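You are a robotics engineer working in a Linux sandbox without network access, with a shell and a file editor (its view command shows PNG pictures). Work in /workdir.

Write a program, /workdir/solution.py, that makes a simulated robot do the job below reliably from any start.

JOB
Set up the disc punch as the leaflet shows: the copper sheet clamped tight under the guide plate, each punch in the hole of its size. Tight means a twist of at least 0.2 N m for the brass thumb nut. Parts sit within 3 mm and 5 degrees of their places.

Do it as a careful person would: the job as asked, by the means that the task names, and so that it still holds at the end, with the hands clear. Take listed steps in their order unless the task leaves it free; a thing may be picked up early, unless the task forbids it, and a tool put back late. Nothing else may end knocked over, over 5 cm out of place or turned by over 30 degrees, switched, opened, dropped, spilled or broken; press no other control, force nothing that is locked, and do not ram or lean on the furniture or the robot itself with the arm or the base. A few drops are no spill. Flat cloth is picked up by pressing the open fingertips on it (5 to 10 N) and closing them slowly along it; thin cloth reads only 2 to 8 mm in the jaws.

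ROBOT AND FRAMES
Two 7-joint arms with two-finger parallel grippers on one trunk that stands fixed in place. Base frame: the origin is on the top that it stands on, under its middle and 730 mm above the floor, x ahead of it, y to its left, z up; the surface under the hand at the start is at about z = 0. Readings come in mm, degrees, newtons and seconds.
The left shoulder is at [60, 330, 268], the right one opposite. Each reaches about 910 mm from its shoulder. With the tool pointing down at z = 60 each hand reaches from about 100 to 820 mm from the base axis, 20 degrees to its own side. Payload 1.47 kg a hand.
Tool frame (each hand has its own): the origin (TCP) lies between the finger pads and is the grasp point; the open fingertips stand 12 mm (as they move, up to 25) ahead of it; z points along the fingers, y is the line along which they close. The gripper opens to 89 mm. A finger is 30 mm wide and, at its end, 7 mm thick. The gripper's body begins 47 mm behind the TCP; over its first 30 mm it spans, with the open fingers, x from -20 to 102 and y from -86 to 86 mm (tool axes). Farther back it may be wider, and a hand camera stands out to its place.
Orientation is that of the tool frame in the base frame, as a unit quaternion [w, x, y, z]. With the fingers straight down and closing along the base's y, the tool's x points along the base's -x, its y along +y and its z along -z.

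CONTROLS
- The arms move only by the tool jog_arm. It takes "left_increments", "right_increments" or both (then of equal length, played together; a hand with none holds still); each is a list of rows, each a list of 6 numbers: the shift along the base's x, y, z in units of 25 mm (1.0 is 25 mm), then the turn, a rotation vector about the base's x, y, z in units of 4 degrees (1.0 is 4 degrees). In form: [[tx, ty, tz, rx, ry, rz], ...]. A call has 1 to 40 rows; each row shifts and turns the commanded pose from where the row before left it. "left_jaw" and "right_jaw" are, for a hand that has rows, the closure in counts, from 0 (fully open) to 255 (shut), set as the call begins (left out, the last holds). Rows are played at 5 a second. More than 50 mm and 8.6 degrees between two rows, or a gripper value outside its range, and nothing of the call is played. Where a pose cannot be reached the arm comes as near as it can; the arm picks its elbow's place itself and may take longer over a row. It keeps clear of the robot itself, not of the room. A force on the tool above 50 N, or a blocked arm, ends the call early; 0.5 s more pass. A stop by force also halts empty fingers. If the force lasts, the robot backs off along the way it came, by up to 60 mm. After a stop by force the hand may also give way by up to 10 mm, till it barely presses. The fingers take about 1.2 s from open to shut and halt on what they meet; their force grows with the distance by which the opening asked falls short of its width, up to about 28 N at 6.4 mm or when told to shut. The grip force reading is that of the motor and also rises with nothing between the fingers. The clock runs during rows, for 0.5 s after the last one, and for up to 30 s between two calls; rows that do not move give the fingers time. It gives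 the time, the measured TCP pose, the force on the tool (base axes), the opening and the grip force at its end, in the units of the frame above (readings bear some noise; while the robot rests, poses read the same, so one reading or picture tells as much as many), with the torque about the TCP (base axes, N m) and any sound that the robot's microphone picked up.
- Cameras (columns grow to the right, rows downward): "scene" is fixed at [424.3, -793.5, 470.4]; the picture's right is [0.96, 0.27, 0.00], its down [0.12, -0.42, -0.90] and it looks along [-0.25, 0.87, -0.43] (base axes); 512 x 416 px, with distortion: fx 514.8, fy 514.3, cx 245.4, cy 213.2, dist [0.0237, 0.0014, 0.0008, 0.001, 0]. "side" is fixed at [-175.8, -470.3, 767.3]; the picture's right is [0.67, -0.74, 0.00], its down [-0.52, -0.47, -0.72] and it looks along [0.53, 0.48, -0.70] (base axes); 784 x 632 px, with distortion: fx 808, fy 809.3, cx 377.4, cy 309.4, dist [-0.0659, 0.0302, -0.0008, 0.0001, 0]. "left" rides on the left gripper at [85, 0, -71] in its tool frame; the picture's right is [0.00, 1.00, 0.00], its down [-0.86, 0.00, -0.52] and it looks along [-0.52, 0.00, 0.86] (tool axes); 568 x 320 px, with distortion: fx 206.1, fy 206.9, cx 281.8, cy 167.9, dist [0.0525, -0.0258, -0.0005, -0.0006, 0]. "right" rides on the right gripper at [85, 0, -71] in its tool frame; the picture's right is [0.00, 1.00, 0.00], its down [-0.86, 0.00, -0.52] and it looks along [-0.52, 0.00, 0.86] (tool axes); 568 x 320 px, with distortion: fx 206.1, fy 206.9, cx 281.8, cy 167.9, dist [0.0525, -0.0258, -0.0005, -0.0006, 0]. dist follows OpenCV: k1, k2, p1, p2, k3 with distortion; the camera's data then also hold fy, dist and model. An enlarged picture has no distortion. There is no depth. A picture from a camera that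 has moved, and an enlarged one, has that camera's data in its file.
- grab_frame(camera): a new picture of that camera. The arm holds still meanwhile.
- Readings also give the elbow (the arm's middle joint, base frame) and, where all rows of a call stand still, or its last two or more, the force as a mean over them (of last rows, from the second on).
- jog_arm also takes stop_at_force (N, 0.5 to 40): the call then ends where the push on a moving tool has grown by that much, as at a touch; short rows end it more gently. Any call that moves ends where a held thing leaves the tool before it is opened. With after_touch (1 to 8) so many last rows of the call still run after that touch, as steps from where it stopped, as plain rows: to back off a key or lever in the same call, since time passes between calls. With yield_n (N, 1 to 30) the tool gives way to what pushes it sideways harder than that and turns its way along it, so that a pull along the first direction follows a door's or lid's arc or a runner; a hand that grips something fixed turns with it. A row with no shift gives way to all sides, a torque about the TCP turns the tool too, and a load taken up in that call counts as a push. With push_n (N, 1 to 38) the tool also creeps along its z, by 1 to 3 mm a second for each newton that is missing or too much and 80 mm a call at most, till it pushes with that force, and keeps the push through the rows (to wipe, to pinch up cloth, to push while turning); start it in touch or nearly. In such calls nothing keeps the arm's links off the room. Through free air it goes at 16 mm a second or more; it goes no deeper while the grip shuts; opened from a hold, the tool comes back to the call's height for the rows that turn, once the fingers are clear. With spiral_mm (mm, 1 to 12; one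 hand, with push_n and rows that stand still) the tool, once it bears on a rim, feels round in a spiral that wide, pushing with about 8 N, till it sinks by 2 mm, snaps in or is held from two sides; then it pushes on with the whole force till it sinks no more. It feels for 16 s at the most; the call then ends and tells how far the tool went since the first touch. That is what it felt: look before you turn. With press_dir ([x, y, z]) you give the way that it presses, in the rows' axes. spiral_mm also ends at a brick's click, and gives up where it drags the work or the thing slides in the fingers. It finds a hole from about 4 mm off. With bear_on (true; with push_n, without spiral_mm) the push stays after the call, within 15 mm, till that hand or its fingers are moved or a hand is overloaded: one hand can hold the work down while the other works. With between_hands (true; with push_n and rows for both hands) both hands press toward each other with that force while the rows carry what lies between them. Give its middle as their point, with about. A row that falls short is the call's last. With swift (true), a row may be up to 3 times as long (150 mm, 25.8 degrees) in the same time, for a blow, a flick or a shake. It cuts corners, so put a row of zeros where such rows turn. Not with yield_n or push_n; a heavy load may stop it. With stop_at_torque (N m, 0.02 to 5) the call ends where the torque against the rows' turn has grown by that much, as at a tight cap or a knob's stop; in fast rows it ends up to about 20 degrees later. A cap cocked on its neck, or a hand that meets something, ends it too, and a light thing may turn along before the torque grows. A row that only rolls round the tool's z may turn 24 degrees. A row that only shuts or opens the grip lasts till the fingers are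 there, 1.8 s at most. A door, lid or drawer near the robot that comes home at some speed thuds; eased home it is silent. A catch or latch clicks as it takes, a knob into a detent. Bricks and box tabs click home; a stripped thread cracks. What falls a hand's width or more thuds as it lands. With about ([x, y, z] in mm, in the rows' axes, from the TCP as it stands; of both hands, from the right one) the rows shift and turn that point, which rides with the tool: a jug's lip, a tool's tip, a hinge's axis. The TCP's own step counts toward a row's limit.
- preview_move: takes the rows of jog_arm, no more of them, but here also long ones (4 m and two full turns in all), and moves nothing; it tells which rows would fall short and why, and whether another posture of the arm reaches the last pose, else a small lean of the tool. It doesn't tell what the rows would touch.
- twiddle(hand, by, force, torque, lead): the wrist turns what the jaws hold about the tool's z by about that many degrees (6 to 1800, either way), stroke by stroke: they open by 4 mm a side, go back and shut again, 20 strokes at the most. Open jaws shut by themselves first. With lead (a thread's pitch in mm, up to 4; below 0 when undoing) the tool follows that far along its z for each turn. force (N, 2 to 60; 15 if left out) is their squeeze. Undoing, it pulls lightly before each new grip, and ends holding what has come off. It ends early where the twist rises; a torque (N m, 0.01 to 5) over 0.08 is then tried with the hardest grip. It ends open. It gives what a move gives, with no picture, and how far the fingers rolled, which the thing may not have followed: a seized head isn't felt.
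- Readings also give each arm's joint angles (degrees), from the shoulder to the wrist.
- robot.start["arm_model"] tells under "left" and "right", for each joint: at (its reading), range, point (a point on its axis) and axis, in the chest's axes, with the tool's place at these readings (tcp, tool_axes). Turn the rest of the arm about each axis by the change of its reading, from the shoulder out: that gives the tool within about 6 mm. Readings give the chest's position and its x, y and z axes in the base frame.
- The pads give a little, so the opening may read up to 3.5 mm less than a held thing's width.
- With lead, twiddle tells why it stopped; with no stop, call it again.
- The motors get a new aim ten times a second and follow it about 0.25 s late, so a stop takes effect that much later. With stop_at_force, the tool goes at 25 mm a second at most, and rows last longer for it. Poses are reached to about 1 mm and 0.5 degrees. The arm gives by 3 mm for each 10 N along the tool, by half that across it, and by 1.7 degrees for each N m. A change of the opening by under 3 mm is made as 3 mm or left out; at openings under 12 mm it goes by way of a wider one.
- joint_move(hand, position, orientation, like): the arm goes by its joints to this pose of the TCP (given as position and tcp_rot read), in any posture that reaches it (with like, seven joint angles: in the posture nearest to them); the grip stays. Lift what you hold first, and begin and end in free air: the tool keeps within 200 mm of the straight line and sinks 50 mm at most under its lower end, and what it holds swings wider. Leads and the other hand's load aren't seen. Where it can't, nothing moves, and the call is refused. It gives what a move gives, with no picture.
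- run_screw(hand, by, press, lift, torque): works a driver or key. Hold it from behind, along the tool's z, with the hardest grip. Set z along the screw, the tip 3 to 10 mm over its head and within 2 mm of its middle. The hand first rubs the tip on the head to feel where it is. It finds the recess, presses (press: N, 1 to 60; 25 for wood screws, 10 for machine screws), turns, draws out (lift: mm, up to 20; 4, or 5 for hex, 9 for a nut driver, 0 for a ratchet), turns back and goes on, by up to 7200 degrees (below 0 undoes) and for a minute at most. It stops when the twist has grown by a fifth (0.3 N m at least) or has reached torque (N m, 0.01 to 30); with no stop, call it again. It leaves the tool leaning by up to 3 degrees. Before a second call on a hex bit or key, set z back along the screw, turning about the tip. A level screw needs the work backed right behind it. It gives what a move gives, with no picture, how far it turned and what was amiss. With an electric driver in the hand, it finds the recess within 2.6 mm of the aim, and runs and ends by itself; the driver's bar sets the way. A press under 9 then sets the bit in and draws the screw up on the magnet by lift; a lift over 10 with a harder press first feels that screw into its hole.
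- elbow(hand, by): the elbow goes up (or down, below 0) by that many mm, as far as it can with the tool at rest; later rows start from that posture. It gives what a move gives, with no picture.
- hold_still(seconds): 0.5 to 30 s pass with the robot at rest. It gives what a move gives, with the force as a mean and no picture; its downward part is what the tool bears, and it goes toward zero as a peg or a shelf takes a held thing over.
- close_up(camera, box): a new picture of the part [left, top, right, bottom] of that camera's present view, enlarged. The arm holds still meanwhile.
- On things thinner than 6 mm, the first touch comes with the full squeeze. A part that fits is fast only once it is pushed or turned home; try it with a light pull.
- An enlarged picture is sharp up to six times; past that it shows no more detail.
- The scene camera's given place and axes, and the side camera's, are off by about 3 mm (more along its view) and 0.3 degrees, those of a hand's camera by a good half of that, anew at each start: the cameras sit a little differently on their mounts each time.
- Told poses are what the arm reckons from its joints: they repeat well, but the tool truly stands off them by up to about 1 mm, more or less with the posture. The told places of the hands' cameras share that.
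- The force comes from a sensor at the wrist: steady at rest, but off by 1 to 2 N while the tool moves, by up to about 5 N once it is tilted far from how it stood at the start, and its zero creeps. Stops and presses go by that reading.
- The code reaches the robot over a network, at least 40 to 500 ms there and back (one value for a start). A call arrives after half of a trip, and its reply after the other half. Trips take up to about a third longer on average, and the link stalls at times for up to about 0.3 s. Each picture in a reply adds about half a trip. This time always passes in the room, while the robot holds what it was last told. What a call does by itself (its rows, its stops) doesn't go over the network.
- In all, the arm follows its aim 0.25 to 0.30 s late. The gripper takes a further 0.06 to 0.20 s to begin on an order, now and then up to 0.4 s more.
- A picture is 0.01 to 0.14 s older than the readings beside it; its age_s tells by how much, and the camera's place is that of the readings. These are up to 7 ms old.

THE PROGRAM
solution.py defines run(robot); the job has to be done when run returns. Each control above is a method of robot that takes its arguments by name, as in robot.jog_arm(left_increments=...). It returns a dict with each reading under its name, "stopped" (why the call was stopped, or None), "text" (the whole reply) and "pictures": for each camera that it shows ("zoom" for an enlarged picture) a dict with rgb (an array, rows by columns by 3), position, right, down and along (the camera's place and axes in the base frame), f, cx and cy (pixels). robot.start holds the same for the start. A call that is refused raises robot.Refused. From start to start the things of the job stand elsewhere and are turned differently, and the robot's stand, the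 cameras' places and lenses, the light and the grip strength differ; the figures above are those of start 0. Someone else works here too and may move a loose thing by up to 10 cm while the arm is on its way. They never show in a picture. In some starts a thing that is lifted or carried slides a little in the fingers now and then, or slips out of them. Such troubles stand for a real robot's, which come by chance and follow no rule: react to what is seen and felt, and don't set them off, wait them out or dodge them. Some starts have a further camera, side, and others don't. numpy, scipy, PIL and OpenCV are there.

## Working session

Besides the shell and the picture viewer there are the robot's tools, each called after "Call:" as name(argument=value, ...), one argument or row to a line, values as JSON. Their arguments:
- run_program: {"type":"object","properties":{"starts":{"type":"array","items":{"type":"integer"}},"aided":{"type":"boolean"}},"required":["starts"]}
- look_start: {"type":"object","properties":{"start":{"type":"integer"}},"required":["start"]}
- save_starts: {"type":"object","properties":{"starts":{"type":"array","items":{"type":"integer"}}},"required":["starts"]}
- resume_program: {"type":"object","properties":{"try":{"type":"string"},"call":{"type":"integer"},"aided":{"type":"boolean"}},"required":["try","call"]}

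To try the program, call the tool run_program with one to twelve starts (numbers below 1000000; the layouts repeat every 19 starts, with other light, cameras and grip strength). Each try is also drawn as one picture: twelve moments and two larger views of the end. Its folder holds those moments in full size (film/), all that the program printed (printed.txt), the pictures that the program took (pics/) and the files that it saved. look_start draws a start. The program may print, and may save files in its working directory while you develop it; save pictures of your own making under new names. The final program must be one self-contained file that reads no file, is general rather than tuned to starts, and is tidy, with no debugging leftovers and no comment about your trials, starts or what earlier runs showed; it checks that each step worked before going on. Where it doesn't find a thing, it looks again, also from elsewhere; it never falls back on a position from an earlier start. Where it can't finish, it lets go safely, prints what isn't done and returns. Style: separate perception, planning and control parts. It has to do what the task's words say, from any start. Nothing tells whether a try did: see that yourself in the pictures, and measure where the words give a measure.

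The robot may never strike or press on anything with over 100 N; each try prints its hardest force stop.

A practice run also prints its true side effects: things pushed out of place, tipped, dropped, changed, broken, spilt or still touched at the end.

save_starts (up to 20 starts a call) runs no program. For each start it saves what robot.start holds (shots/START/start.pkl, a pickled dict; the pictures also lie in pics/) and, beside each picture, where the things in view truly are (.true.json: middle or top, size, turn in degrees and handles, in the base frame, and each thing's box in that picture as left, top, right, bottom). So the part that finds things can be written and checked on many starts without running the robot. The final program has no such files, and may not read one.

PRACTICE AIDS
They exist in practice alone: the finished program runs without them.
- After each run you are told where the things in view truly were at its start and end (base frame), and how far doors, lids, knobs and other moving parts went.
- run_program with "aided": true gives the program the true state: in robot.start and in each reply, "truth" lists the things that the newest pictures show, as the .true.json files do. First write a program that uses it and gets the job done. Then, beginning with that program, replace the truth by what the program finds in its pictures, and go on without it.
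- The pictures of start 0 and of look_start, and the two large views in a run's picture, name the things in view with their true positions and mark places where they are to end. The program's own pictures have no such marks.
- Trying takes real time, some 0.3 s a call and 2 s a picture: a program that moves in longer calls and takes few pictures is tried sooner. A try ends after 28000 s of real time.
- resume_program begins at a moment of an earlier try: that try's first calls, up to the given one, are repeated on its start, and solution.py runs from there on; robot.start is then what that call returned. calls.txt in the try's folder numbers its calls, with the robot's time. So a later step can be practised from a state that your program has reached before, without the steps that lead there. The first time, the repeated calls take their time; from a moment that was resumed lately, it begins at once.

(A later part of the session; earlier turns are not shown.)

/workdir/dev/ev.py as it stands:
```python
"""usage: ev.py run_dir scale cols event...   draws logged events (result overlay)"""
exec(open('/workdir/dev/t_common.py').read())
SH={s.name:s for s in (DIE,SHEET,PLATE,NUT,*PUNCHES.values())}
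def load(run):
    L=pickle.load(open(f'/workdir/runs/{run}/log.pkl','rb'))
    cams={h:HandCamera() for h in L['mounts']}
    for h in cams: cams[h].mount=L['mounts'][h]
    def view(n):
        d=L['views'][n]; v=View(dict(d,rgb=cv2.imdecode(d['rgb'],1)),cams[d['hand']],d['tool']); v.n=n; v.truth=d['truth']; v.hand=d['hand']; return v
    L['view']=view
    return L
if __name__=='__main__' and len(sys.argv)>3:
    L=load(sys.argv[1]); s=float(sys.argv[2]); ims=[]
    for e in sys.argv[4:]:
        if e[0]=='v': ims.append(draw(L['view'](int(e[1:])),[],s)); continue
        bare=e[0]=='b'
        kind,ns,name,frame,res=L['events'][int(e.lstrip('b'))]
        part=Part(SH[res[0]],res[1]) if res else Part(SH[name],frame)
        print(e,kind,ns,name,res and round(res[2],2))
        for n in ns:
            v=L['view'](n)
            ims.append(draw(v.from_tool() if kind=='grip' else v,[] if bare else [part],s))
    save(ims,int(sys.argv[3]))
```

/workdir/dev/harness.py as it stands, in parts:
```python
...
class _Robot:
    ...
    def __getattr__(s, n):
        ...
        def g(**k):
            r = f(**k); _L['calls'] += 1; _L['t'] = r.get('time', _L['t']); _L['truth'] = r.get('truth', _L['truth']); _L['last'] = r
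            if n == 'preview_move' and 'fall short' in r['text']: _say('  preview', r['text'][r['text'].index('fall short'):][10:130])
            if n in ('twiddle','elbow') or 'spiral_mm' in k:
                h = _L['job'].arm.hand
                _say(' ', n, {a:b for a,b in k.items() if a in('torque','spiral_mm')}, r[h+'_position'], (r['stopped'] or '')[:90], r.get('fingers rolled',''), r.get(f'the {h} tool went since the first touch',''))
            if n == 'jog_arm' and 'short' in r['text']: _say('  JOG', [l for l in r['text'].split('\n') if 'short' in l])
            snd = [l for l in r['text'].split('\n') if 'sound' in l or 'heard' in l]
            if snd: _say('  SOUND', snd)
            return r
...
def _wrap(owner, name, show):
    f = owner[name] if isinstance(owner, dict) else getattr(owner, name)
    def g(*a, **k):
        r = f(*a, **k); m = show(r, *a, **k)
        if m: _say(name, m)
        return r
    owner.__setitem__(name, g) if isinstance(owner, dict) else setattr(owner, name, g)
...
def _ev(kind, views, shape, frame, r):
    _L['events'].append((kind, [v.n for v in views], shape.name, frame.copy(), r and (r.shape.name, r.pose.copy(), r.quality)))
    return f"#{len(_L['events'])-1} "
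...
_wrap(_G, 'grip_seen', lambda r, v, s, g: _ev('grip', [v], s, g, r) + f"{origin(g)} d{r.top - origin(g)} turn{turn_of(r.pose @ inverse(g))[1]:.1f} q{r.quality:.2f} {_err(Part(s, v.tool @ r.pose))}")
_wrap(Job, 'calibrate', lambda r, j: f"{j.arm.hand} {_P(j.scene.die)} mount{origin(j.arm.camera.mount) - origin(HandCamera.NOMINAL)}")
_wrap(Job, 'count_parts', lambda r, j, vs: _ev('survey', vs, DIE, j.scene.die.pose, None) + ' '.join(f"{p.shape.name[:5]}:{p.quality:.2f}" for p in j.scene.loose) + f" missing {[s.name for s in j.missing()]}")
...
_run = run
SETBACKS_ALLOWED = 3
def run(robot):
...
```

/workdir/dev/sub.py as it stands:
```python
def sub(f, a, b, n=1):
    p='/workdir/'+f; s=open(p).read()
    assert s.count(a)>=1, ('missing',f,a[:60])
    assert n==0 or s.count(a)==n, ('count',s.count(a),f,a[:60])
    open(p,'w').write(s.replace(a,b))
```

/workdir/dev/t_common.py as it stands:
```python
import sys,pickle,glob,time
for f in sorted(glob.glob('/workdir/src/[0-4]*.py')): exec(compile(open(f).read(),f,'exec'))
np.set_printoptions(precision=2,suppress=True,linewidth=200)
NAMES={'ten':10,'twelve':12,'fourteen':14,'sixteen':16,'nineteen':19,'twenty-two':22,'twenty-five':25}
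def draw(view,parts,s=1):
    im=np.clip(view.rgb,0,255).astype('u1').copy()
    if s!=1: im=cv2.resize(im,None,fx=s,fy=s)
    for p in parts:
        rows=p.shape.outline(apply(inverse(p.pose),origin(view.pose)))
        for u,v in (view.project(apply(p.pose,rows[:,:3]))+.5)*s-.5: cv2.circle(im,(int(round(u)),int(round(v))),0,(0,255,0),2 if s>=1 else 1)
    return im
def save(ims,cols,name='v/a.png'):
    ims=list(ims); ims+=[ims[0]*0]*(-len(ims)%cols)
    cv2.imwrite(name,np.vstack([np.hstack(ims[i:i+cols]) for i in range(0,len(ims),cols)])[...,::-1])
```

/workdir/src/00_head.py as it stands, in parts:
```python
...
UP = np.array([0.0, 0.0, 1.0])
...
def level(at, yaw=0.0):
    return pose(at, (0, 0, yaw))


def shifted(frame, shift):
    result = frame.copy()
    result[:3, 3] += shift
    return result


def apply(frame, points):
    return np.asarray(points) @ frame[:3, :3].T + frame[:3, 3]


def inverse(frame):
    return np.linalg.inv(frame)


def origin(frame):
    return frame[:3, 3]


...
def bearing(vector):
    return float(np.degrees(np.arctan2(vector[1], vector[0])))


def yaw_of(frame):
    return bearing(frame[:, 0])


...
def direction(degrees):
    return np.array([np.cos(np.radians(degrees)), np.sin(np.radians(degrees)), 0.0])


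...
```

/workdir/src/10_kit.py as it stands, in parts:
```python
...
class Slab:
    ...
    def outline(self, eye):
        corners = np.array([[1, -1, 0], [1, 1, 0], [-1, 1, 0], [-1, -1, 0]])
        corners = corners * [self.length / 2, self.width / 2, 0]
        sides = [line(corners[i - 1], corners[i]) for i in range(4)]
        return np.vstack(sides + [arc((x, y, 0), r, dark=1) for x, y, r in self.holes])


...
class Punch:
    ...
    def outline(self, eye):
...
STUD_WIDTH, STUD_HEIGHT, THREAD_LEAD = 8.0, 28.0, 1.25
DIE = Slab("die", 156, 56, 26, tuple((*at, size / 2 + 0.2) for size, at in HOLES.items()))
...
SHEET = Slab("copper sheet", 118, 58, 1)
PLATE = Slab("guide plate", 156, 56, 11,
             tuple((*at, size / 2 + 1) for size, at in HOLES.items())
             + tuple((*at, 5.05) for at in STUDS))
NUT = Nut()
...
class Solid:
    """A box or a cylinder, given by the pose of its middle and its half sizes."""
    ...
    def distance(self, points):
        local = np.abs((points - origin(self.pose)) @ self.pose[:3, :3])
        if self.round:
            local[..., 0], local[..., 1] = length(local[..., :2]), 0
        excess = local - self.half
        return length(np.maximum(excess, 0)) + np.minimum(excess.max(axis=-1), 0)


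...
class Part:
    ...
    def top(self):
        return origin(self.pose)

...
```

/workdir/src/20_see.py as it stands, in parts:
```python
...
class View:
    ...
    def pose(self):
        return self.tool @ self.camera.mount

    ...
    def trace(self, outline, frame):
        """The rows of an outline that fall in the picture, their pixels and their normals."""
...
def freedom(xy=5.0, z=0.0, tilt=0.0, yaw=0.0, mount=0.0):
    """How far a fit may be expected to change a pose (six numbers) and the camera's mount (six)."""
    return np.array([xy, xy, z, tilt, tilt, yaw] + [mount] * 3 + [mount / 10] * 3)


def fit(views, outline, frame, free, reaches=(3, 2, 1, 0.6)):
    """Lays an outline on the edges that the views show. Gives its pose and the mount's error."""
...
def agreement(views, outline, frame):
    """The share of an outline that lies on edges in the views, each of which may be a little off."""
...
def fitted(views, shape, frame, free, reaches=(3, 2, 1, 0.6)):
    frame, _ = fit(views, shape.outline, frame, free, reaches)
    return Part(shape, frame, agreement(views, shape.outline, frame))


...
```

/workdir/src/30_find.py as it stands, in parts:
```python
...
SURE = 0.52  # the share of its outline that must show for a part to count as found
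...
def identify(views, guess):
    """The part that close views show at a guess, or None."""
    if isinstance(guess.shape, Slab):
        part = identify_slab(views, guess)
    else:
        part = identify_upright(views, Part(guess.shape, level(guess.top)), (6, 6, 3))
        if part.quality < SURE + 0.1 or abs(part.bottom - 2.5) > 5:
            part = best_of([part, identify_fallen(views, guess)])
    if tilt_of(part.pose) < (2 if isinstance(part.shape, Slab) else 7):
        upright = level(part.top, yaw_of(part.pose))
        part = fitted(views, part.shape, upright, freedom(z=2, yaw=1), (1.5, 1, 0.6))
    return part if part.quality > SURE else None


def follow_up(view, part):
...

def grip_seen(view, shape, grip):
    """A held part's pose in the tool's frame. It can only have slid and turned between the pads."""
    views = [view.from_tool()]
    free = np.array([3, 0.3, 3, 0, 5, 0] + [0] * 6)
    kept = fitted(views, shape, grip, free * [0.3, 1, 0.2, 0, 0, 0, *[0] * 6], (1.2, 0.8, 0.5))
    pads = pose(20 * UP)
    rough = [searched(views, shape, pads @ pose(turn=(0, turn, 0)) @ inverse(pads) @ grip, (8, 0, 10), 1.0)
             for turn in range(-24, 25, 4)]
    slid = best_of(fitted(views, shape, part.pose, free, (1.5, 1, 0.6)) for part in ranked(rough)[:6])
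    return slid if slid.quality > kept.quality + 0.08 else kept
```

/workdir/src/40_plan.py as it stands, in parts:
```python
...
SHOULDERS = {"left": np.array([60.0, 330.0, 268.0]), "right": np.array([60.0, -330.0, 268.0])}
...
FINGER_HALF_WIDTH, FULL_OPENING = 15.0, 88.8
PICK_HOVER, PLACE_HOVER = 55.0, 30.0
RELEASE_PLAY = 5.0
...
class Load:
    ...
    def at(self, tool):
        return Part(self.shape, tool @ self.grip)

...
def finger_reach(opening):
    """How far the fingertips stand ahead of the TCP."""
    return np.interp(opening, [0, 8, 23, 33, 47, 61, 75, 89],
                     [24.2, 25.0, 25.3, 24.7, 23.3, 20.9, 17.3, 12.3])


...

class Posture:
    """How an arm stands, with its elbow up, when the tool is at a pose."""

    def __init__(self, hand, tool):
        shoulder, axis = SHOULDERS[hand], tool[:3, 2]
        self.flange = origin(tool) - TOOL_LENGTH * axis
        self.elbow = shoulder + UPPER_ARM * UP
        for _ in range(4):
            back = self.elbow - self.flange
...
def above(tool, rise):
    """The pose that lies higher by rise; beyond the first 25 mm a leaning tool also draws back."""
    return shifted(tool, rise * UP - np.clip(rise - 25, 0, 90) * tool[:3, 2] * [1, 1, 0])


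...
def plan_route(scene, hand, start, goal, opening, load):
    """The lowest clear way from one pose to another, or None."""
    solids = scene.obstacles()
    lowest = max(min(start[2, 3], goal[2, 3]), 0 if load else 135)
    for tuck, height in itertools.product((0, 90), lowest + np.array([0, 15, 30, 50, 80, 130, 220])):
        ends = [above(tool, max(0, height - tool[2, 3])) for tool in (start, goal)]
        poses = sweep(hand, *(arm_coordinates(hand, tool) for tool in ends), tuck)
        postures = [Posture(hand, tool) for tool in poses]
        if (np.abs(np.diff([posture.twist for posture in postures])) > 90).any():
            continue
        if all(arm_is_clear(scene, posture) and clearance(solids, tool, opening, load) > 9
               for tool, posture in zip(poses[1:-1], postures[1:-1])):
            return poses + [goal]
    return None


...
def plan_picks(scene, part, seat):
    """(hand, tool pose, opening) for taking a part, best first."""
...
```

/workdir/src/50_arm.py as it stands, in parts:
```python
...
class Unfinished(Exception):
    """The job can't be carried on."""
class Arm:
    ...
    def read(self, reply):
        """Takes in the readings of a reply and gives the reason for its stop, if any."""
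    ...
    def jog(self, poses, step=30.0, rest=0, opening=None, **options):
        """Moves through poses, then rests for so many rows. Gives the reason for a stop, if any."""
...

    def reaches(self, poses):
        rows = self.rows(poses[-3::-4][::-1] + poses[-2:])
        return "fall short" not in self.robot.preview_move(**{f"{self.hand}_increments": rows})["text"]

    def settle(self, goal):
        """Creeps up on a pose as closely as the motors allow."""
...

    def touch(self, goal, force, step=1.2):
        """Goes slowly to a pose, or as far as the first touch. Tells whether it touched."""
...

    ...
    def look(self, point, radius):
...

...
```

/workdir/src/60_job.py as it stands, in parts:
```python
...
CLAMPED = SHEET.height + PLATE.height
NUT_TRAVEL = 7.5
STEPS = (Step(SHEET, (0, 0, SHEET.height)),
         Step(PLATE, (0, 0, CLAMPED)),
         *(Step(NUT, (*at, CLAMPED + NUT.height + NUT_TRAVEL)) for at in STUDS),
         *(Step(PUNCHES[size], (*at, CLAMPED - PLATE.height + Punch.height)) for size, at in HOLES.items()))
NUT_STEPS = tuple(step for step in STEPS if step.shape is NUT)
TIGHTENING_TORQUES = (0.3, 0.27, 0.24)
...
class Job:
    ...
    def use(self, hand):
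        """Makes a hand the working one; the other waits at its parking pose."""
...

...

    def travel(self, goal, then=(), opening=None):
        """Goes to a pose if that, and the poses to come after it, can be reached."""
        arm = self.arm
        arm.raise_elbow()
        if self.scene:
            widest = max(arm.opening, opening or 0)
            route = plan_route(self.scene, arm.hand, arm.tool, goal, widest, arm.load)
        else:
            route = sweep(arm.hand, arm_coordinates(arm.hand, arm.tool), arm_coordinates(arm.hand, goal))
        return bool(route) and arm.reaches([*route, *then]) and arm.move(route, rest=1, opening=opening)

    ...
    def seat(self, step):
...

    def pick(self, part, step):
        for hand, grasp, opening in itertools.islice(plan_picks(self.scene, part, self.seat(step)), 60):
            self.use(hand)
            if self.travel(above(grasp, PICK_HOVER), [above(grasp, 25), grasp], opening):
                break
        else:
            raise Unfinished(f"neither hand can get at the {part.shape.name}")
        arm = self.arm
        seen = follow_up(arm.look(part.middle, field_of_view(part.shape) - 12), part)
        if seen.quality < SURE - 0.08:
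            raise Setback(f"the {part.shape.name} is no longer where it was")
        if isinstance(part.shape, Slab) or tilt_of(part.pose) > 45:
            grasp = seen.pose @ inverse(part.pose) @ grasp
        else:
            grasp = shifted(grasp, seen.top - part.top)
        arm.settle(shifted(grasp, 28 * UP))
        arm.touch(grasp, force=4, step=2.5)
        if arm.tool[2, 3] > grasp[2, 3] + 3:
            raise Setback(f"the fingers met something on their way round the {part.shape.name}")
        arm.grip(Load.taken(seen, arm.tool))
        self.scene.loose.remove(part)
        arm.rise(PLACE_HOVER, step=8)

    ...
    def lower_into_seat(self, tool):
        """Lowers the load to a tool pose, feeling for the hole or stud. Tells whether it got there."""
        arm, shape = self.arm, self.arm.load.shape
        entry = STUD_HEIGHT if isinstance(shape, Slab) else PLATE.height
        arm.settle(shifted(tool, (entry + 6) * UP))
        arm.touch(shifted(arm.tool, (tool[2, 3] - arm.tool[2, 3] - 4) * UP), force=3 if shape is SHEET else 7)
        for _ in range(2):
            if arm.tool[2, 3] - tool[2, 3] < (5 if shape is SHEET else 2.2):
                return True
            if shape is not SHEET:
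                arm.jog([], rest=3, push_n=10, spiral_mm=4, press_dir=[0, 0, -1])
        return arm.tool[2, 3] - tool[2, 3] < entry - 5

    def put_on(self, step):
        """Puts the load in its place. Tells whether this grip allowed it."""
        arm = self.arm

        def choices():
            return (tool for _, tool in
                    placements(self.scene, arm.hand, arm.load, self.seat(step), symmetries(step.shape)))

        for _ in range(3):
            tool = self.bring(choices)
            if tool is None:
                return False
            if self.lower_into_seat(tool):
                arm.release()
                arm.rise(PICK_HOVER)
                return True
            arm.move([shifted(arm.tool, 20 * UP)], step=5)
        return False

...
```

```bash
cd /workdir && grep -v "twiddle\|elbow\|count_parts" runs/017_start11/trace.txt | cut -c1-230 | sed 's/ ttilt0//; s/  */ /g; s/out of reach, approached as far as the arm can//'
```

```text
[51|84] calibrate right die [268.8 -48.1 26. ] yaw-90.2 tilt0.0 q0.59 mount[-3.6 1. -0.2]
[65|119] calibrate left die [268.1 -48.4 26. ] yaw-90.0 tilt0.0 q0.59 mount[-2. -1. 1.6]
[74|136] identify #1 [162.3 173.1 17. ] -> copper sheet [161.8 174.5 16.5] yaw98.0 tilt0.0 q0.88 err[-0.2 0.5 -1. ]
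[77|141] follow_up #2 d[-0. 0. 0.5] q0.94 err[-0.2 0.5 -0.5]
[78|142] JOG ["left hand : row 1 (row 1: the arm would meet the robot's body; short by 6.0 mm and 0.0 degrees)"]
Setback: the left hand fell short.
[128|217] identify #4 [162.3 173.1 17. ] -> copper sheet [161.8 174.4 16.8] yaw98.0 tilt0.0 q0.89 err[-0.2 0.4 -0.7]
[131|222] follow_up #5 d[-0.1 0.2 0.2] q0.98 err[-0.3 0.6 -0.5]
[137|232] grip left copper sheet [162. 175. 35.] h98 p-0 w58.0 f4.7
[142|239] grip_seen #6 [ 0.5 0. 18.1] d[ 0.4 0.1 -0.6] turn0.0 q0.83 err[-0.5 -0.8 -0.5]
[145|248] lower_into_seat True [268.3 -47.3 44.6] h90 p-0 off[0.2 0.3 0. ]
[148|252] look_at_seat #7 d[ 0. 0.9 -0. ] q0.87 experr[ 0.1 -0.4 -0.5]
[159|266] identify #8 [261.2 188. 27. ] -> guide plate [260.9 188.4 26.1] yaw-82.0 tilt0.0 q0.75 err[-0.1 0.4 -0.4]
[162|270] follow_up #9 d[-0.1 0.4 -0.3] q0.63 err[-0.2 0.8 -0.8]
[165|277] grip left guide plate [260.9 188.4 38.8] h98 p-0 w56.0 f27.7
[169|283] grip_seen #10 [-0.3 0. 13.2] d[-0.1 0.1 -0.7] turn0.0 q0.64 err[ 0. 0.4 -0.8] ttilt1
[174|295] jog_arm {'spiral_mm': 4} [267.6, -48.2, 50.2] stopped in row 3 (left hand): it sank and bears again, or is held from two sides; the comm [-0.7, 0.2, -8.3]
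[174|295] lower_into_seat True [267.6 -48.2 50.2] h90 p-1 off[-0.5 0.6 -0.2]
[177|299] look_at_seat #11 d[-0.4 0.7 -0.6] q0.74 experr[ 0.1 -0.4 -0.5]
[186|308] identify #12 [ 82.4 -128.9 15.2] -> thumb nut [ 82.2 -130.8 16.7] yaw0.0 tilt0.0 q0.78 err[-0.8 0.2 -0.8]
[193|335] follow_up #13 d[ 0.5 -0.6 0.1] q0.78 err[-0.3 -0.4 -0.7]
[199|346] grip right thumb nut [ 83. -132.4 28.7] h-105 p-0 w26.0 f27.9
[203|352] grip_seen #14 [ 0.9 -0. 11.9] d[-0.7 0.3 -0.2] turn-0.0 q0.79 err[ 0.9 -1.5 0.1]
[206|359] jog_arm {'spiral_mm': 4} [268.6, 16.6, 73.1] stopped in row 3 (right hand): it sank and bears again, or is held from two sides; the com [-0.2, -1.2, -8.2]
[206|359] lower_into_seat True [268.6 16.6 73.1] h-151 p0 off[-0.3 -1.3 -1.2]
[209|362] look_at_seat #15 d[-0.2 -1.2 0.6] q0.79 experr[1.1 0.9 0. ]
[219|377] identify #16 [ 346. -334.5 14.3] -> thumb nut [ 345.9 -334.8 15.3] yaw0.0 tilt0.0 q0.80 err[-0.1 1.2 -2.2]
[222|384] follow_up #17 d[-1.4 -1.5 0.3] q0.73 err[-1.5 -0.4 -1.9]
[228|394] grip right thumb nut [ 344.8 -336.6 28.3] h180 p-0 w25.3 f28.1
[232|399] grip_seen #18 [-0.4 -0. 12.7] d[-0.4 0.3 -0.5] turn0.0 q0.81 err[-0.7 -0.8 -0.6]
[238|414] jog_arm {'spiral_mm': 4} [267.8, -115.4, 73.8] stopped in row 3 (right hand): it sank and bears again, or is held from two sides; the com [-2.3, -2.3, -7.7]
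[238|414] lower_into_seat True [ 267.8 -115.4 73.8] h-150 p1 off[-1.5 -1.8 -0.9]
[241|418] look_at_seat #19 d[-0.2 -0.8 0.5] q0.75 experr[0.6 0.9 0. ]
[255|611] look_at_seat #20 d[ 0.1 -0.8 0.1] q0.80 experr[ 1.1 -0.1 -0.5]
[269|813] look_at_seat #21 d[-0.2 -1. 0.3] q0.81 experr[ 0.6 -0.1 -0.5]
[281|840] look_at_seat #22 d[ 0.1 -1.2 0.6] q0.79 experr[ 1.1 -0.1 -0.5]
[292|865] look_at_seat #23 d[ 0. -1. 0.3] q0.82 experr[ 0.6 -0.1 -0.5]
[304|928] look_at_seat #24 d[ 0.1 -1. 0.3] q0.77 experr[ 1.1 -0.1 -0.5]
[313|939] identify #25 [ 203.5 -166.2 56.7] -> 25 mm punch [ 204.1 -165.7 58.5] yaw0.0 tilt0.0 q0.73 err[ 0.1 1.3 -1.5]
[316|944] follow_up #26 d[-0.4 -2. -0.1] q0.75 err[-0.3 -0.7 -1.5]
[322|954] grip right 25 mm punch [ 204.3 -167.6 64. ] h-135 p-0 w24.9 f27.6
[326|958] grip_seen #27 [-0.5 -0. 4.8] d[-0.3 0.2 -0.5] turn-0.0 q0.79 err[ 0.8 -1.8 -0.5] ttilt1
[329|965] jog_arm {'spiral_mm': 4} [280.1, -84.3, 91.1] stopped in row 3 (right hand): it sank and bears again, or is held from two sides; the com [-0.3, -0.4, -9.7]
[329|965] lower_into_seat True [280.1 -84.3 91.1] h-105 p-1 off[-0.3 -0.9 -0.2]
[332|968] look_at_seat #28 d[-0.2 -0.8 -0.5] q0.71 experr[ 1.2 -0.1 0. ]
[341|980] identify #29 [ 142.9 -273.9 58. ] -> 22 mm punch [ 142.8 -274.2 58.3] yaw0.0 tilt0.0 q0.70 err[-0.2 1.8 -1.7]
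[342|980] preview : row 6 (row 6: the arm would meet the robot's body; short by 28.0 mm and 0.0 degrees; no clear posture reaches the last
[343|980] preview : row 5, 6 (row 5: the arm would meet the robot's body; short by 10.0 mm and 0.0 degrees; no clear posture reaches the l
[346|986] follow_up #30 d[-1.1 -1.6 0.1] q0.68 err[-1.3 0.2 -1.6]
[347|987] JOG ["right hand : row 4 (row 4: the arm would meet the robot's body; short by 6.0 mm and 0.0 degrees)"]
Setback: the right hand fell short.
[397|1064] identify #32 [ 142.7 -274. 57.8] -> 22 mm punch [ 143.5 -274.3 58.7] yaw0.0 tilt0.0 q0.71 err[ 0.5 1.7 -1.3]
[398|1064] preview : row 6 (row 6: the arm would meet the robot's body; short by 28.0 mm and 0.0 degrees; no clear posture reaches the last
[399|1064] preview : row 5, 6 (row 5: the arm would meet the robot's body; short by 10.0 mm and 0.0 degrees; no clear posture reaches the l
[402|1070] follow_up #33 d[-1.6 -1.5 0.1] q0.69 err[-1.1 0.2 -1.2]
[403|1072] JOG ["right hand : row 3 (row 3: the arm would meet the robot's body; short by 6.0 mm and 0.0 degrees)"]
Setback: the right hand fell short.
Stopped, since there were too many setbacks. Not done: put on the 22 mm punch, put on the 19 mm punch, put on the 16 mm punch, put on the 14 mm punch, put on the 12 mm punch, put on the 10 mm punch.
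cpu 19s
```

View /workdir/runs/017_start0/film.png

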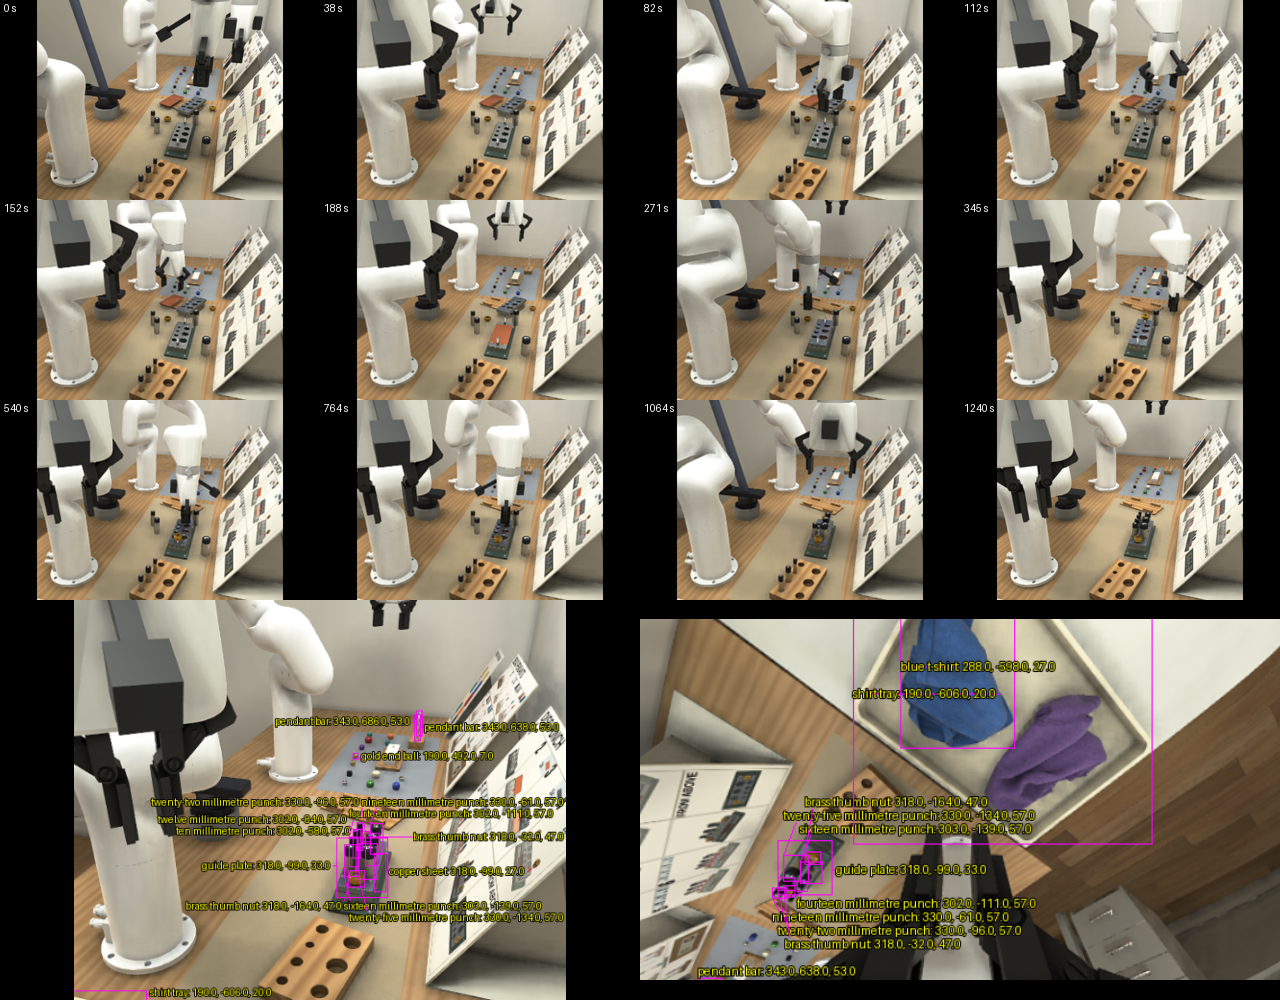

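```bash
cd /workdir
python dev/ev.py 017_start0 0.75 3 11 24 36 40 44 48
```

```text
11 grip [33] thumb nut 0.84
24 grip [50] 25 mm punch 0.81
36 grip [68] 16 mm punch 0.77
40 grip [74] 14 mm punch 0.69
44 grip [80] 12 mm punch 0.6
48 grip [86] 10 mm punch 0.59
```

View /workdir/v/a.png

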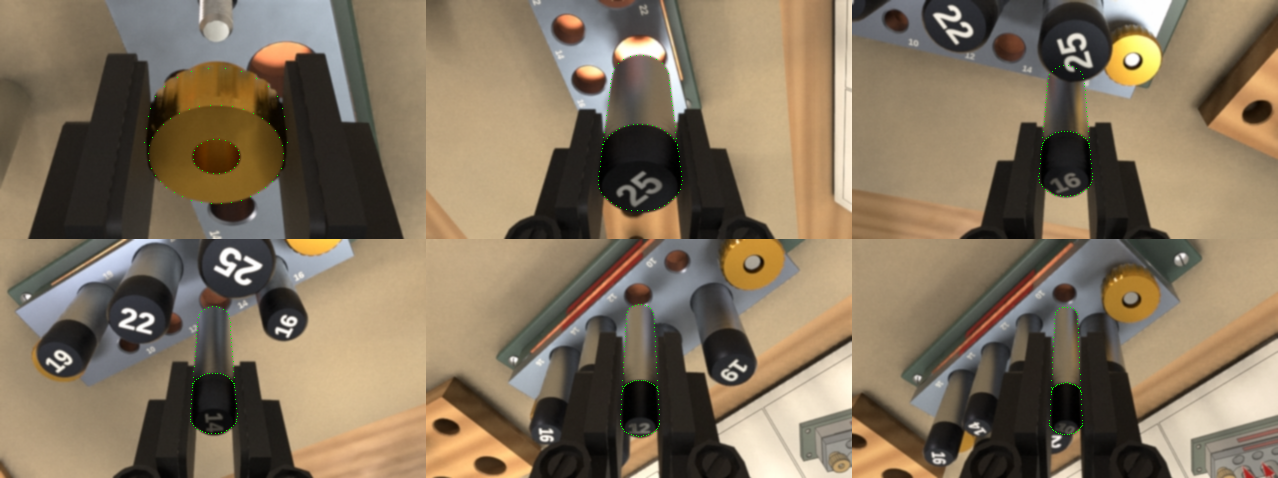

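```bash
cd /workdir && python - <<'EOF'
exec(open('/workdir/dev/sub.py').read())
sub('src/30_find.py','''def grip_seen(''','''def work_seen(view, work, screens):
    """The pose of the die or the guide plate, from those of its edges that no screen hides."""
    rows = work.shape.outline(None)
    rays = np.linspace(apply(work.pose, rows[:, :3]), origin(view.pose), 50)
    for solid in screens:
        free = solid.distance(rays).min(axis=0) > 1.5
        rows, rays = rows[free], rays[:, free]
    frame, _ = fit([view], lambda eye: rows, work.pose, freedom(xy=1, z=0.6, yaw=0.5), (2, 1.5, 1, 0.6))
    return frame if agreement([view], lambda eye: rows, frame) > SURE else work.pose


def grip_seen(''')
sub('src/30_find.py','''        upright = level(part.top, yaw_of(part.pose))
        part = fitted(views, part.shape, upright, freedom(z=2, yaw=1), (1.5, 1, 0.6))
''','''        upright = level(part.top, yaw_of(part.pose))
        part = fitted(views, part.shape, upright, freedom(z=2, yaw=1), (1.5, 1, 0.6))
    if part.bottom < 2:
        part.pose = shifted(part.pose, -part.bottom * UP)
''')
sub('src/40_plan.py','''    lowest = max(min(start[2, 3], goal[2, 3]), 0 if load else 135)
''','''    lowest = max(min(start[2, 3], goal[2, 3]),
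                 CARRY_HEIGHT + start[2, 3] - load.at(start).bottom if load else 135)
''')
sub('src/40_plan.py','PICK_HOVER, PLACE_HOVER = 55.0, 30.0','PICK_HOVER, PLACE_HOVER, CARRY_HEIGHT = 55.0, 30.0, 72.0')
sub('src/40_plan.py','''class Posture:''','''def finger_solids(tool, opening):
    return [Solid(tool @ pose((0, side * (opening / 2 + 9), finger_reach(opening) - 45)), (16, 9, 45))
            for side in (1, -1)]


class Posture:''')
sub('src/50_arm.py','''    def reaches(self, poses):
        rows = self.rows(poses[-3::-4][::-1] + poses[-2:])
''','''    def reaches(self, route, then=(), margin=0.0):
        """Whether a route can be gone, and the poses after it, also if these are nearer by a margin."""
        inward = margin * direction(bearing(SHOULDERS[self.hand] - origin(route[-1])))
        spare = [shifted(tool, inward) for tool in (*then[::-1], route[-1]) if margin]
        rows = self.rows([*route[::-4][::-1], *then, *spare])
''')
sub('src/60_job.py','''    def travel(self, goal, then=(), opening=None):''','''    def travel(self, goal, then=(), opening=None, margin=0.0):''')
sub('src/60_job.py','''arm.reaches([*route, *then]) and''','''arm.reaches(route, then, margin) and''')
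sub('src/60_job.py','''        for hand, grasp, opening in itertools.islice(plan_picks(self.scene, part, self.seat(step)), 60):
            self.use(hand)
            if self.travel(above(grasp, PICK_HOVER), [above(grasp, 25), grasp], opening):
                break
        else:
            raise Unfinished(f"neither hand can get at the {part.shape.name}")
        arm = self.arm
''','''        grasp = self.approach(part, step)
        arm = self.arm
''')
sub('src/60_job.py','''    def pick(self, part, step):
''','''    def approach(self, part, step):
        """Goes over the best grasp that is in reach, and gives it."""
        for margin in (10, 6):
            for hand, grasp, opening in plan_picks(self.scene, part, self.seat(step)):
                self.use(hand)
                if self.travel(above(grasp, PICK_HOVER), [above(grasp, 25), grasp], opening, margin):
                    return grasp
        raise Unfinished(f"neither hand can get at the {part.shape.name}")

    def pick(self, part, step):
''')
sub('src/60_job.py','''        entry = STUD_HEIGHT if isinstance(shape, Slab) else PLATE.height
        arm.settle(shifted(tool, (entry + 6) * UP))
        arm.touch(shifted(arm.tool, (tool[2, 3] - arm.tool[2, 3] - 4) * UP), force=3 if shape is SHEET else 7)
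        for _ in range(2):
            if arm.tool[2, 3] - tool[2, 3] < (5 if shape is SHEET else 2.2):
                return True
            if shape is not SHEET:
                arm.jog([], rest=3, push_n=10, spiral_mm=4, press_dir=[0, 0, -1])
        return arm.tool[2, 3] - tool[2, 3] < entry - 5
''','''        entry = STUD_HEIGHT if isinstance(shape, Slab) else NUT_ENTRY if shape is NUT else PLATE.height

        def gap():
            return arm.tool[2, 3] - tool[2, 3]

        arm.settle(shifted(tool, (entry + 6) * UP))
        arm.touch(shifted(arm.tool, -(gap() + 4) * UP), force=3 if shape is SHEET else 7)
        if shape is SHEET:
            return gap() < 5
        if 1.8 < gap() < entry - 2.5:
            arm.jog([], rest=10, push_n=10, yield_n=2, press_dir=[0, 0, -1])
        for _ in range(2):
            if gap() > 2.5:
                arm.jog([], rest=3, push_n=10, spiral_mm=4, press_dir=[0, 0, -1])
        return gap() < entry - 5

    def seat_error(self):
        """How far off the die shows from the working pose, where the arm errs in its own way."""
        arm, scene = self.arm, self.scene
        work = Part(DIE, self.die_seen_by[arm.hand])
        if PLATE_STEP in self.done:
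            work = Part(PLATE, self.seat(PLATE_STEP))
        screens = [part.solid for part in (*scene.fitted, *scene.loose, arm.load.at(arm.tool))
                   if part.top[2] > work.top[2] + 3 or part.shape is SHEET and work.shape is DIE]
        view = arm.look(work.top, 62)
        return work_seen(view, work, screens + finger_solids(arm.tool, arm.opening)) @ inverse(work.pose)
''')
sub('src/60_job.py','''            if self.lower_into_seat(tool):''','''            if self.lower_into_seat(self.seat_error() @ tool):''')
sub('src/60_job.py','NUT_TRAVEL = 7.5\n','NUT_ENTRY, NUT_TRAVEL = 8.2, 7.5\n')
sub('src/60_job.py','NUT_STEPS = tuple','PLATE_STEP = STEPS[1]\nNUT_STEPS = tuple')
sub('dev/harness.py',"_wrap(Job, 'calibrate'","_wrap(_G, 'work_seen', lambda r, v, w, s: _ev('work', [v], w.shape, w.pose, Part(w.shape, r)) + f\"d{origin(r) - w.top} {yaw_of(r)-yaw_of(w.pose):.1f}\")\n_wrap(Job, 'calibrate'")
sub('dev/harness.py',"or 'spiral_mm' in k:","or 'push_n' in k:")
sub('dev/harness.py',"(r['stopped'] or '')[:90]","(r['stopped'] or '').split('): ')[-1][:60]")
sub('dev/harness.py',"SETBACKS_ALLOWED = 3","SETBACKS_ALLOWED = 6")
EOF
cat > dev/tr.sh <<'EOF'
#!/bin/sh
# tr.sh run pattern : condensed trace
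grep -E "$2" /workdir/runs/$1/trace.txt | sed 's/ ttilt0//; s/  */ /g; s/out of reach, approached as far as the arm can//; s/the arm would meet/meets/; s/\[ /[/g; s/ yaw0.0 tilt0.0//' | cut -c1-${3:-170}
EOF
chmod +x dev/tr.sh; sh dev/build.sh dev/harness.py; python dev/list_truth.py | cut -c1-250
```

```text
1694 solution.py
== 0 [461.7, 32.5, 269.8] [384.1, -258.0, 294.1] [0.1, 0.1, 268.1] [1.0, 0.0004, 0.0] [ 424.3 -793.5  470.4] 514.8 206.1 206.1
nut [244, 17, 9] 138; nut [402, 156, 9] -3; copper sheet [225, 176, 17] -111; fourteen [275, -330, 35] -102; guide plate [318, 140, 21] -111; nineteen [227, -77, 30] -67; plate rest [271, 158, 8] -111; punch leaflet [532, -98, 133] -90; punch stand [
== 1 [319.9, 26.1, 366.7] [478.7, -352.0, 277.9] [0.0, 0.1, 268.0] [1.0, 0.0004, 0.0] [476.1 725.1 502.9] 547.9 206.1 206.1
{'name': 'blue t-shirt', 'centre': [288.0, -548.0, 27.0], 'corners': [[183.0, -573.0, 7.0], [332.0, -649.0, 13.0], [355.0, -493.0, 6.0], [236.0, -474.0, 12.0]], 'top_z': 74.0, 'own_corners': [[337.0, -493.0, 39.0], [338.0, -644.0, 6.0], [192.0, -563.
== 2 [390.6, 36.2, 308.0] [449.0, -457.7, 320.4] [0.1, -0.2, 267.9] [1.0, 0.0004, 0.0] [357.6 741.3 379.9] 560.4 206.1 206.1
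{'name': 'blue t-shirt', 'centre': [288.0, -548.0, 27.0], 'corners': [[183.0, -573.0, 7.0], [332.0, -649.0, 13.0], [355.0, -493.0, 6.0], [236.0, -474.0, 12.0]], 'top_z': 74.0, 'own_corners': [[337.0, -493.0, 39.0], [338.0, -644.0, 6.0], [192.0, -563.
== 3 [462.2, 22.8, 323.1] [419.1, -331.1, 258.6] [-0.1, 0.1, 268.1] [1.0, 0.0, 0.0] [  55.4 -818.1  436.5] 531.3 206.1 206.1
{'name': 'blue t-shirt', 'centre': [388.0, -548.0, 27.0], 'corners': [[283.0, -573.0, 7.0], [432.0, -649.0, 13.0], [455.0, -493.0, 6.0], [335.0, -474.0, 12.0]], 'top_z': 74.0, 'own_corners': [[436.0, -493.0, 39.0], [438.0, -644.0, 6.0], [292.0, -563.
== 4 [383.3, 83.6, 308.4] [380.4, -263.0, 352.9] [-0.2, -0.1, 267.9] [1.0, 0.0004, 0.0] [333.7 741.8 335.4] 518.9 206.1 206.1
nut [134, -108, 9] -103; nut [377, 81, 9] -116; copper sheet [184, 202, 17] -122; fourteen [304, -307, 35] -80; guide plate [269, 150, 21] -122; nineteen [400, -65, 30] -77; plate rest [227, 176, 8] -122; punch leaflet [531, -32, 133] -91; punch stan
== 5 [384.6, 75.4, 335.0] [398.2, -322.6, 272.3] [0.1, 0.1, 268.0] [1.0, 0.0004, 0.0] [ 174.8 -791.2  537.8] 554.1 206.1 206.1
{'name': 'blue t-shirt', 'centre': [388.0, -548.0, 27.0], 'corners': [[283.0, -573.0, 7.0], [432.0, -649.0, 13.0], [455.0, -493.0, 6.0], [336.0, -474.0, 12.0]], 'top_z': 74.0, 'own_corners': [[437.0, -493.0, 39.0], [438.0, -644.0, 6.0], [292.0, -563.
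== 6 [319.3, -26.3, 366.3] [68.8, -730.5, 339.3] [-0.0, 0.1, 268.0] [1.0, 0.0004, 0.0] [  432.5 -1166.2   432. ] 535.4 206.1 206.1
{'name': 'blue t-shirt', 'centre': [338.0, -648.0, 27.0], 'corners': [[234.0, -673.0, 7.0], [382.0, -749.0, 13.0], [405.0, -593.0, 6.0], [286.0, -574.0, 12.0]], 'top_z': 74.0, 'own_corners': [[387.0, -593.0, 39.0], [388.0, -744.0, 6.0], [242.0, -663.
== 7 [390.2, 36.1, 290.9] [389.1, -332.1, 281.4] [0.0, -0.1, 268.1] [1.0, 0.0004, 0.0] [ 34.6 692.4 511.5] 546.3 206.1 206.1
{'name': 'blue t-shirt', 'centre': [388.0, -548.0, 27.0], 'corners': [[283.0, -573.0, 7.0], [432.0, -649.0, 13.0], [455.0, -493.0, 6.0], [336.0, -474.0, 12.0]], 'top_z': 74.0, 'own_corners': [[437.0, -493.0, 39.0], [438.0, -644.0, 6.0], [292.0, -563.
== 8 [462.7, 4.4, 315.4] [434.9, -462.8, 358.9] [0.1, -0.0, 267.9] [1.0, 0.0004, 0.0] [376.7 759.3 559.7] 526.7 206.1 206.1
{'name': 'blue t-shirt', 'centre': [288.0, -548.0, 27.0], 'corners': [[183.0, -573.0, 7.0], [332.0, -649.0, 13.0], [355.0, -493.0, 6.0], [236.0, -474.0, 12.0]], 'top_z': 74.0, 'own_corners': [[337.0, -493.0, 39.0], [338.0, -644.0, 6.0], [192.0, -563.
== 9 [386.4, 61.0, 328.2] [426.9, -372.9, 318.8] [0.1, -0.2, 268.1] [1.0, 0.0004, 0.0] [-25.8 706.4 341.1] 572.7 206.1 206.1
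{'name': 'blue t-shirt', 'centre': [388.0, -548.0, 27.0], 'corners': [[283.0, -573.0, 7.0], [432.0, -649.0, 13.0], [455.0, -493.0, 6.0], [336.0, -474.0, 12.0]], 'top_z': 74.0, 'own_corners': [[437.0, -493.0, 39.0], [438.0, -644.0, 6.0], [292.0, -563.
== 10 [388.7, 50.1, 311.1] [373.5, -273.0, 347.1] [0.2, 0.2, 268.1] [1.0, 0.0004, 0.0] [154.6 763.3 353.1] 572.7 206.1 206.1
{'name': 'blue t-shirt', 'centre': [388.0, -548.0, 27.0], 'corners': [[283.0, -573.0, 7.0], [432.0, -649.0, 13.0], [455.0, -493.0, 6.0], [336.0, -474.0, 12.0]], 'top_z': 74.0, 'own_corners': [[437.0, -493.0, 39.0], [438.0, -644.0, 6.0], [292.0, -563.
== 11 [319.3, -25.3, 366.7] [378.0, -551.0, 333.7] [-0.1, -0.0, 268.1] [1.0, 0.0, 0.0] [  430.  -1022.2   360.2] 572.7 206.1 206.1
{'name': 'blue t-shirt', 'centre': [238.0, -548.0, 27.0], 'corners': [[133.0, -573.0, 7.0], [282.0, -649.0, 13.0], [305.0, -493.0, 6.0], [185.0, -474.0, 12.0]], 'top_z': 74.0, 'own_corners': [[286.0, -493.0, 39.0], [288.0, -644.0, 6.0], [142.0, -563.
== 12 [462.5, 10.1, 307.7] [359.1, -291.6, 339.8] [-0.1, -0.1, 268.0] [1.0, 0.0004, 0.0] [  68.5 -786.7  425.3] 540.0 206.1 206.1
{'name': 'blue t-shirt', 'centre': [288.0, -548.0, 27.0], 'corners': [[183.0, -573.0, 7.0], [332.0, -649.0, 13.0], [355.0, -493.0, 6.0], [236.0, -474.0, 12.0]], 'top_z': 74.0, 'own_corners': [[337.0, -493.0, 39.0], [338.0, -644.0, 6.0], [192.0, -563.
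== 13 [462.4, -19.8, 342.0] [68.1, -730.1, 366.4] [-0.0, -0.0, 268.1] [1.0, 0.0004, 0.0] [-697.2  598.7  562.2] 572.7 206.1 206.1
{'name': 'blue t-shirt', 'centre': [238.0, -648.0, 27.0], 'corners': [[134.0, -673.0, 7.0], [282.0, -749.0, 13.0], [305.0, -593.0, 6.0], [186.0, -574.0, 12.0]], 'top_z': 74.0, 'own_corners': [[287.0, -593.0, 39.0], [288.0, -744.0, 6.0], [142.0, -663.
== 14 [534.7, -15.3, 258.5] [346.9, -360.2, 339.0] [0.1, -0.2, 267.9] [1.0, 0.0004, 0.0] [112.4 728.7 416.1] 487.3 206.1 206.1
{'name': 'blue t-shirt', 'centre': [388.0, -548.0, 27.0], 'corners': [[283.0, -573.0, 7.0], [432.0, -649.0, 13.0], [455.0, -493.0, 6.0], [336.0, -474.0, 12.0]], 'top_z': 74.0, 'own_corners': [[437.0, -493.0, 39.0], [438.0, -644.0, 6.0], [292.0, -563.
== 15 [461.9, -26.4, 279.1] [406.4, -431.5, 336.9] [-0.1, -0.0, 268.0] [1.0, 0.0004, 0.0] [ 237.  -916.2  422.5] 462.2 206.1 206.1
{'name': 'blue t-shirt', 'centre': [388.0, -548.0, 27.0], 'corners': [[283.0, -573.0, 7.0], [432.0, -649.0, 13.0], [455.0, -493.0, 6.0], [336.0, -474.0, 12.0]], 'top_z': 74.0, 'own_corners': [[437.0, -493.0, 39.0], [438.0, -644.0, 6.0], [292.0, -563.
== 16 [318.0, -35.0, 366.0] [444.4, -448.1, 264.1] [-0.2, -0.1, 267.9] [1.0, 0.0004, 0.0] [133.5 733.  369.9] 567.5 206.1 206.1
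{'name': 'blue t-shirt', 'centre': [388.0, -598.0, 27.0], 'corners': [[284.0, -623.0, 7.0], [432.0, -699.0, 13.0], [455.0, -543.0, 6.0], [336.0, -524.0, 12.0]], 'top_z': 74.0, 'own_corners': [[437.0, -543.0, 39.0], [438.0, -694.0, 6.0], [292.0, -613.
== 17 [462.7, 17.1, 348.7] [347.3, -305.9, 363.9] [0.1, -0.0, 267.8] [1.0, 0.0004, 0.0] [   9.  -744.5  434.8] 572.7 206.1 206.1
{'name': 'blue t-shirt', 'centre': [388.0, -548.0, 27.0], 'corners': [[283.0, -573.0, 7.0], [432.0, -649.0, 13.0], [455.0, -493.0, 6.0], [336.0, -474.0, 12.0]], 'top_z': 74.0, 'own_corners': [[437.0, -493.0, 39.0], [438.0, -644.0, 6.0], [292.0, -563.
== 18 [389.2, 37.9, 299.7] [335.8, -318.6, 366.5] [-0.1, -0.2, 268.0] [1.0, 0.0004, 0.0] [101.5 659.3 494.7] 551.1 206.1 206.1
{'name': 'blue t-shirt', 'centre': [388.0, -548.0, 27.0], 'corners': [[283.0, -573.0, 7.0], [432.0, -649.0, 13.0], [455.0, -493.0, 6.0], [336.0, -474.0, 12.0]], 'top_z': 74.0, 'own_corners': [[437.0, -493.0, 39.0], [438.0, -644.0, 6.0], [292.0, -563.
== 19 [390.0, 38.5, 297.2] [377.1, -268.2, 357.5] [0.0, -0.1, 267.9] [1.0, 0.0004, 0.0] [194.4 683.4 485.3] 470.9 206.1 206.1
nut [244, 17, 9] 138; nut [402, 156, 9] -3; copper sheet [225, 176, 17] -111; fourteen [275, -330, 35] -102; guide plate [318, 140, 21] -111; nineteen [227, -77, 30] -67; plate rest [271, 158, 8] -111; punch leaflet [532, -98, 133] -90; punch stand [
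```

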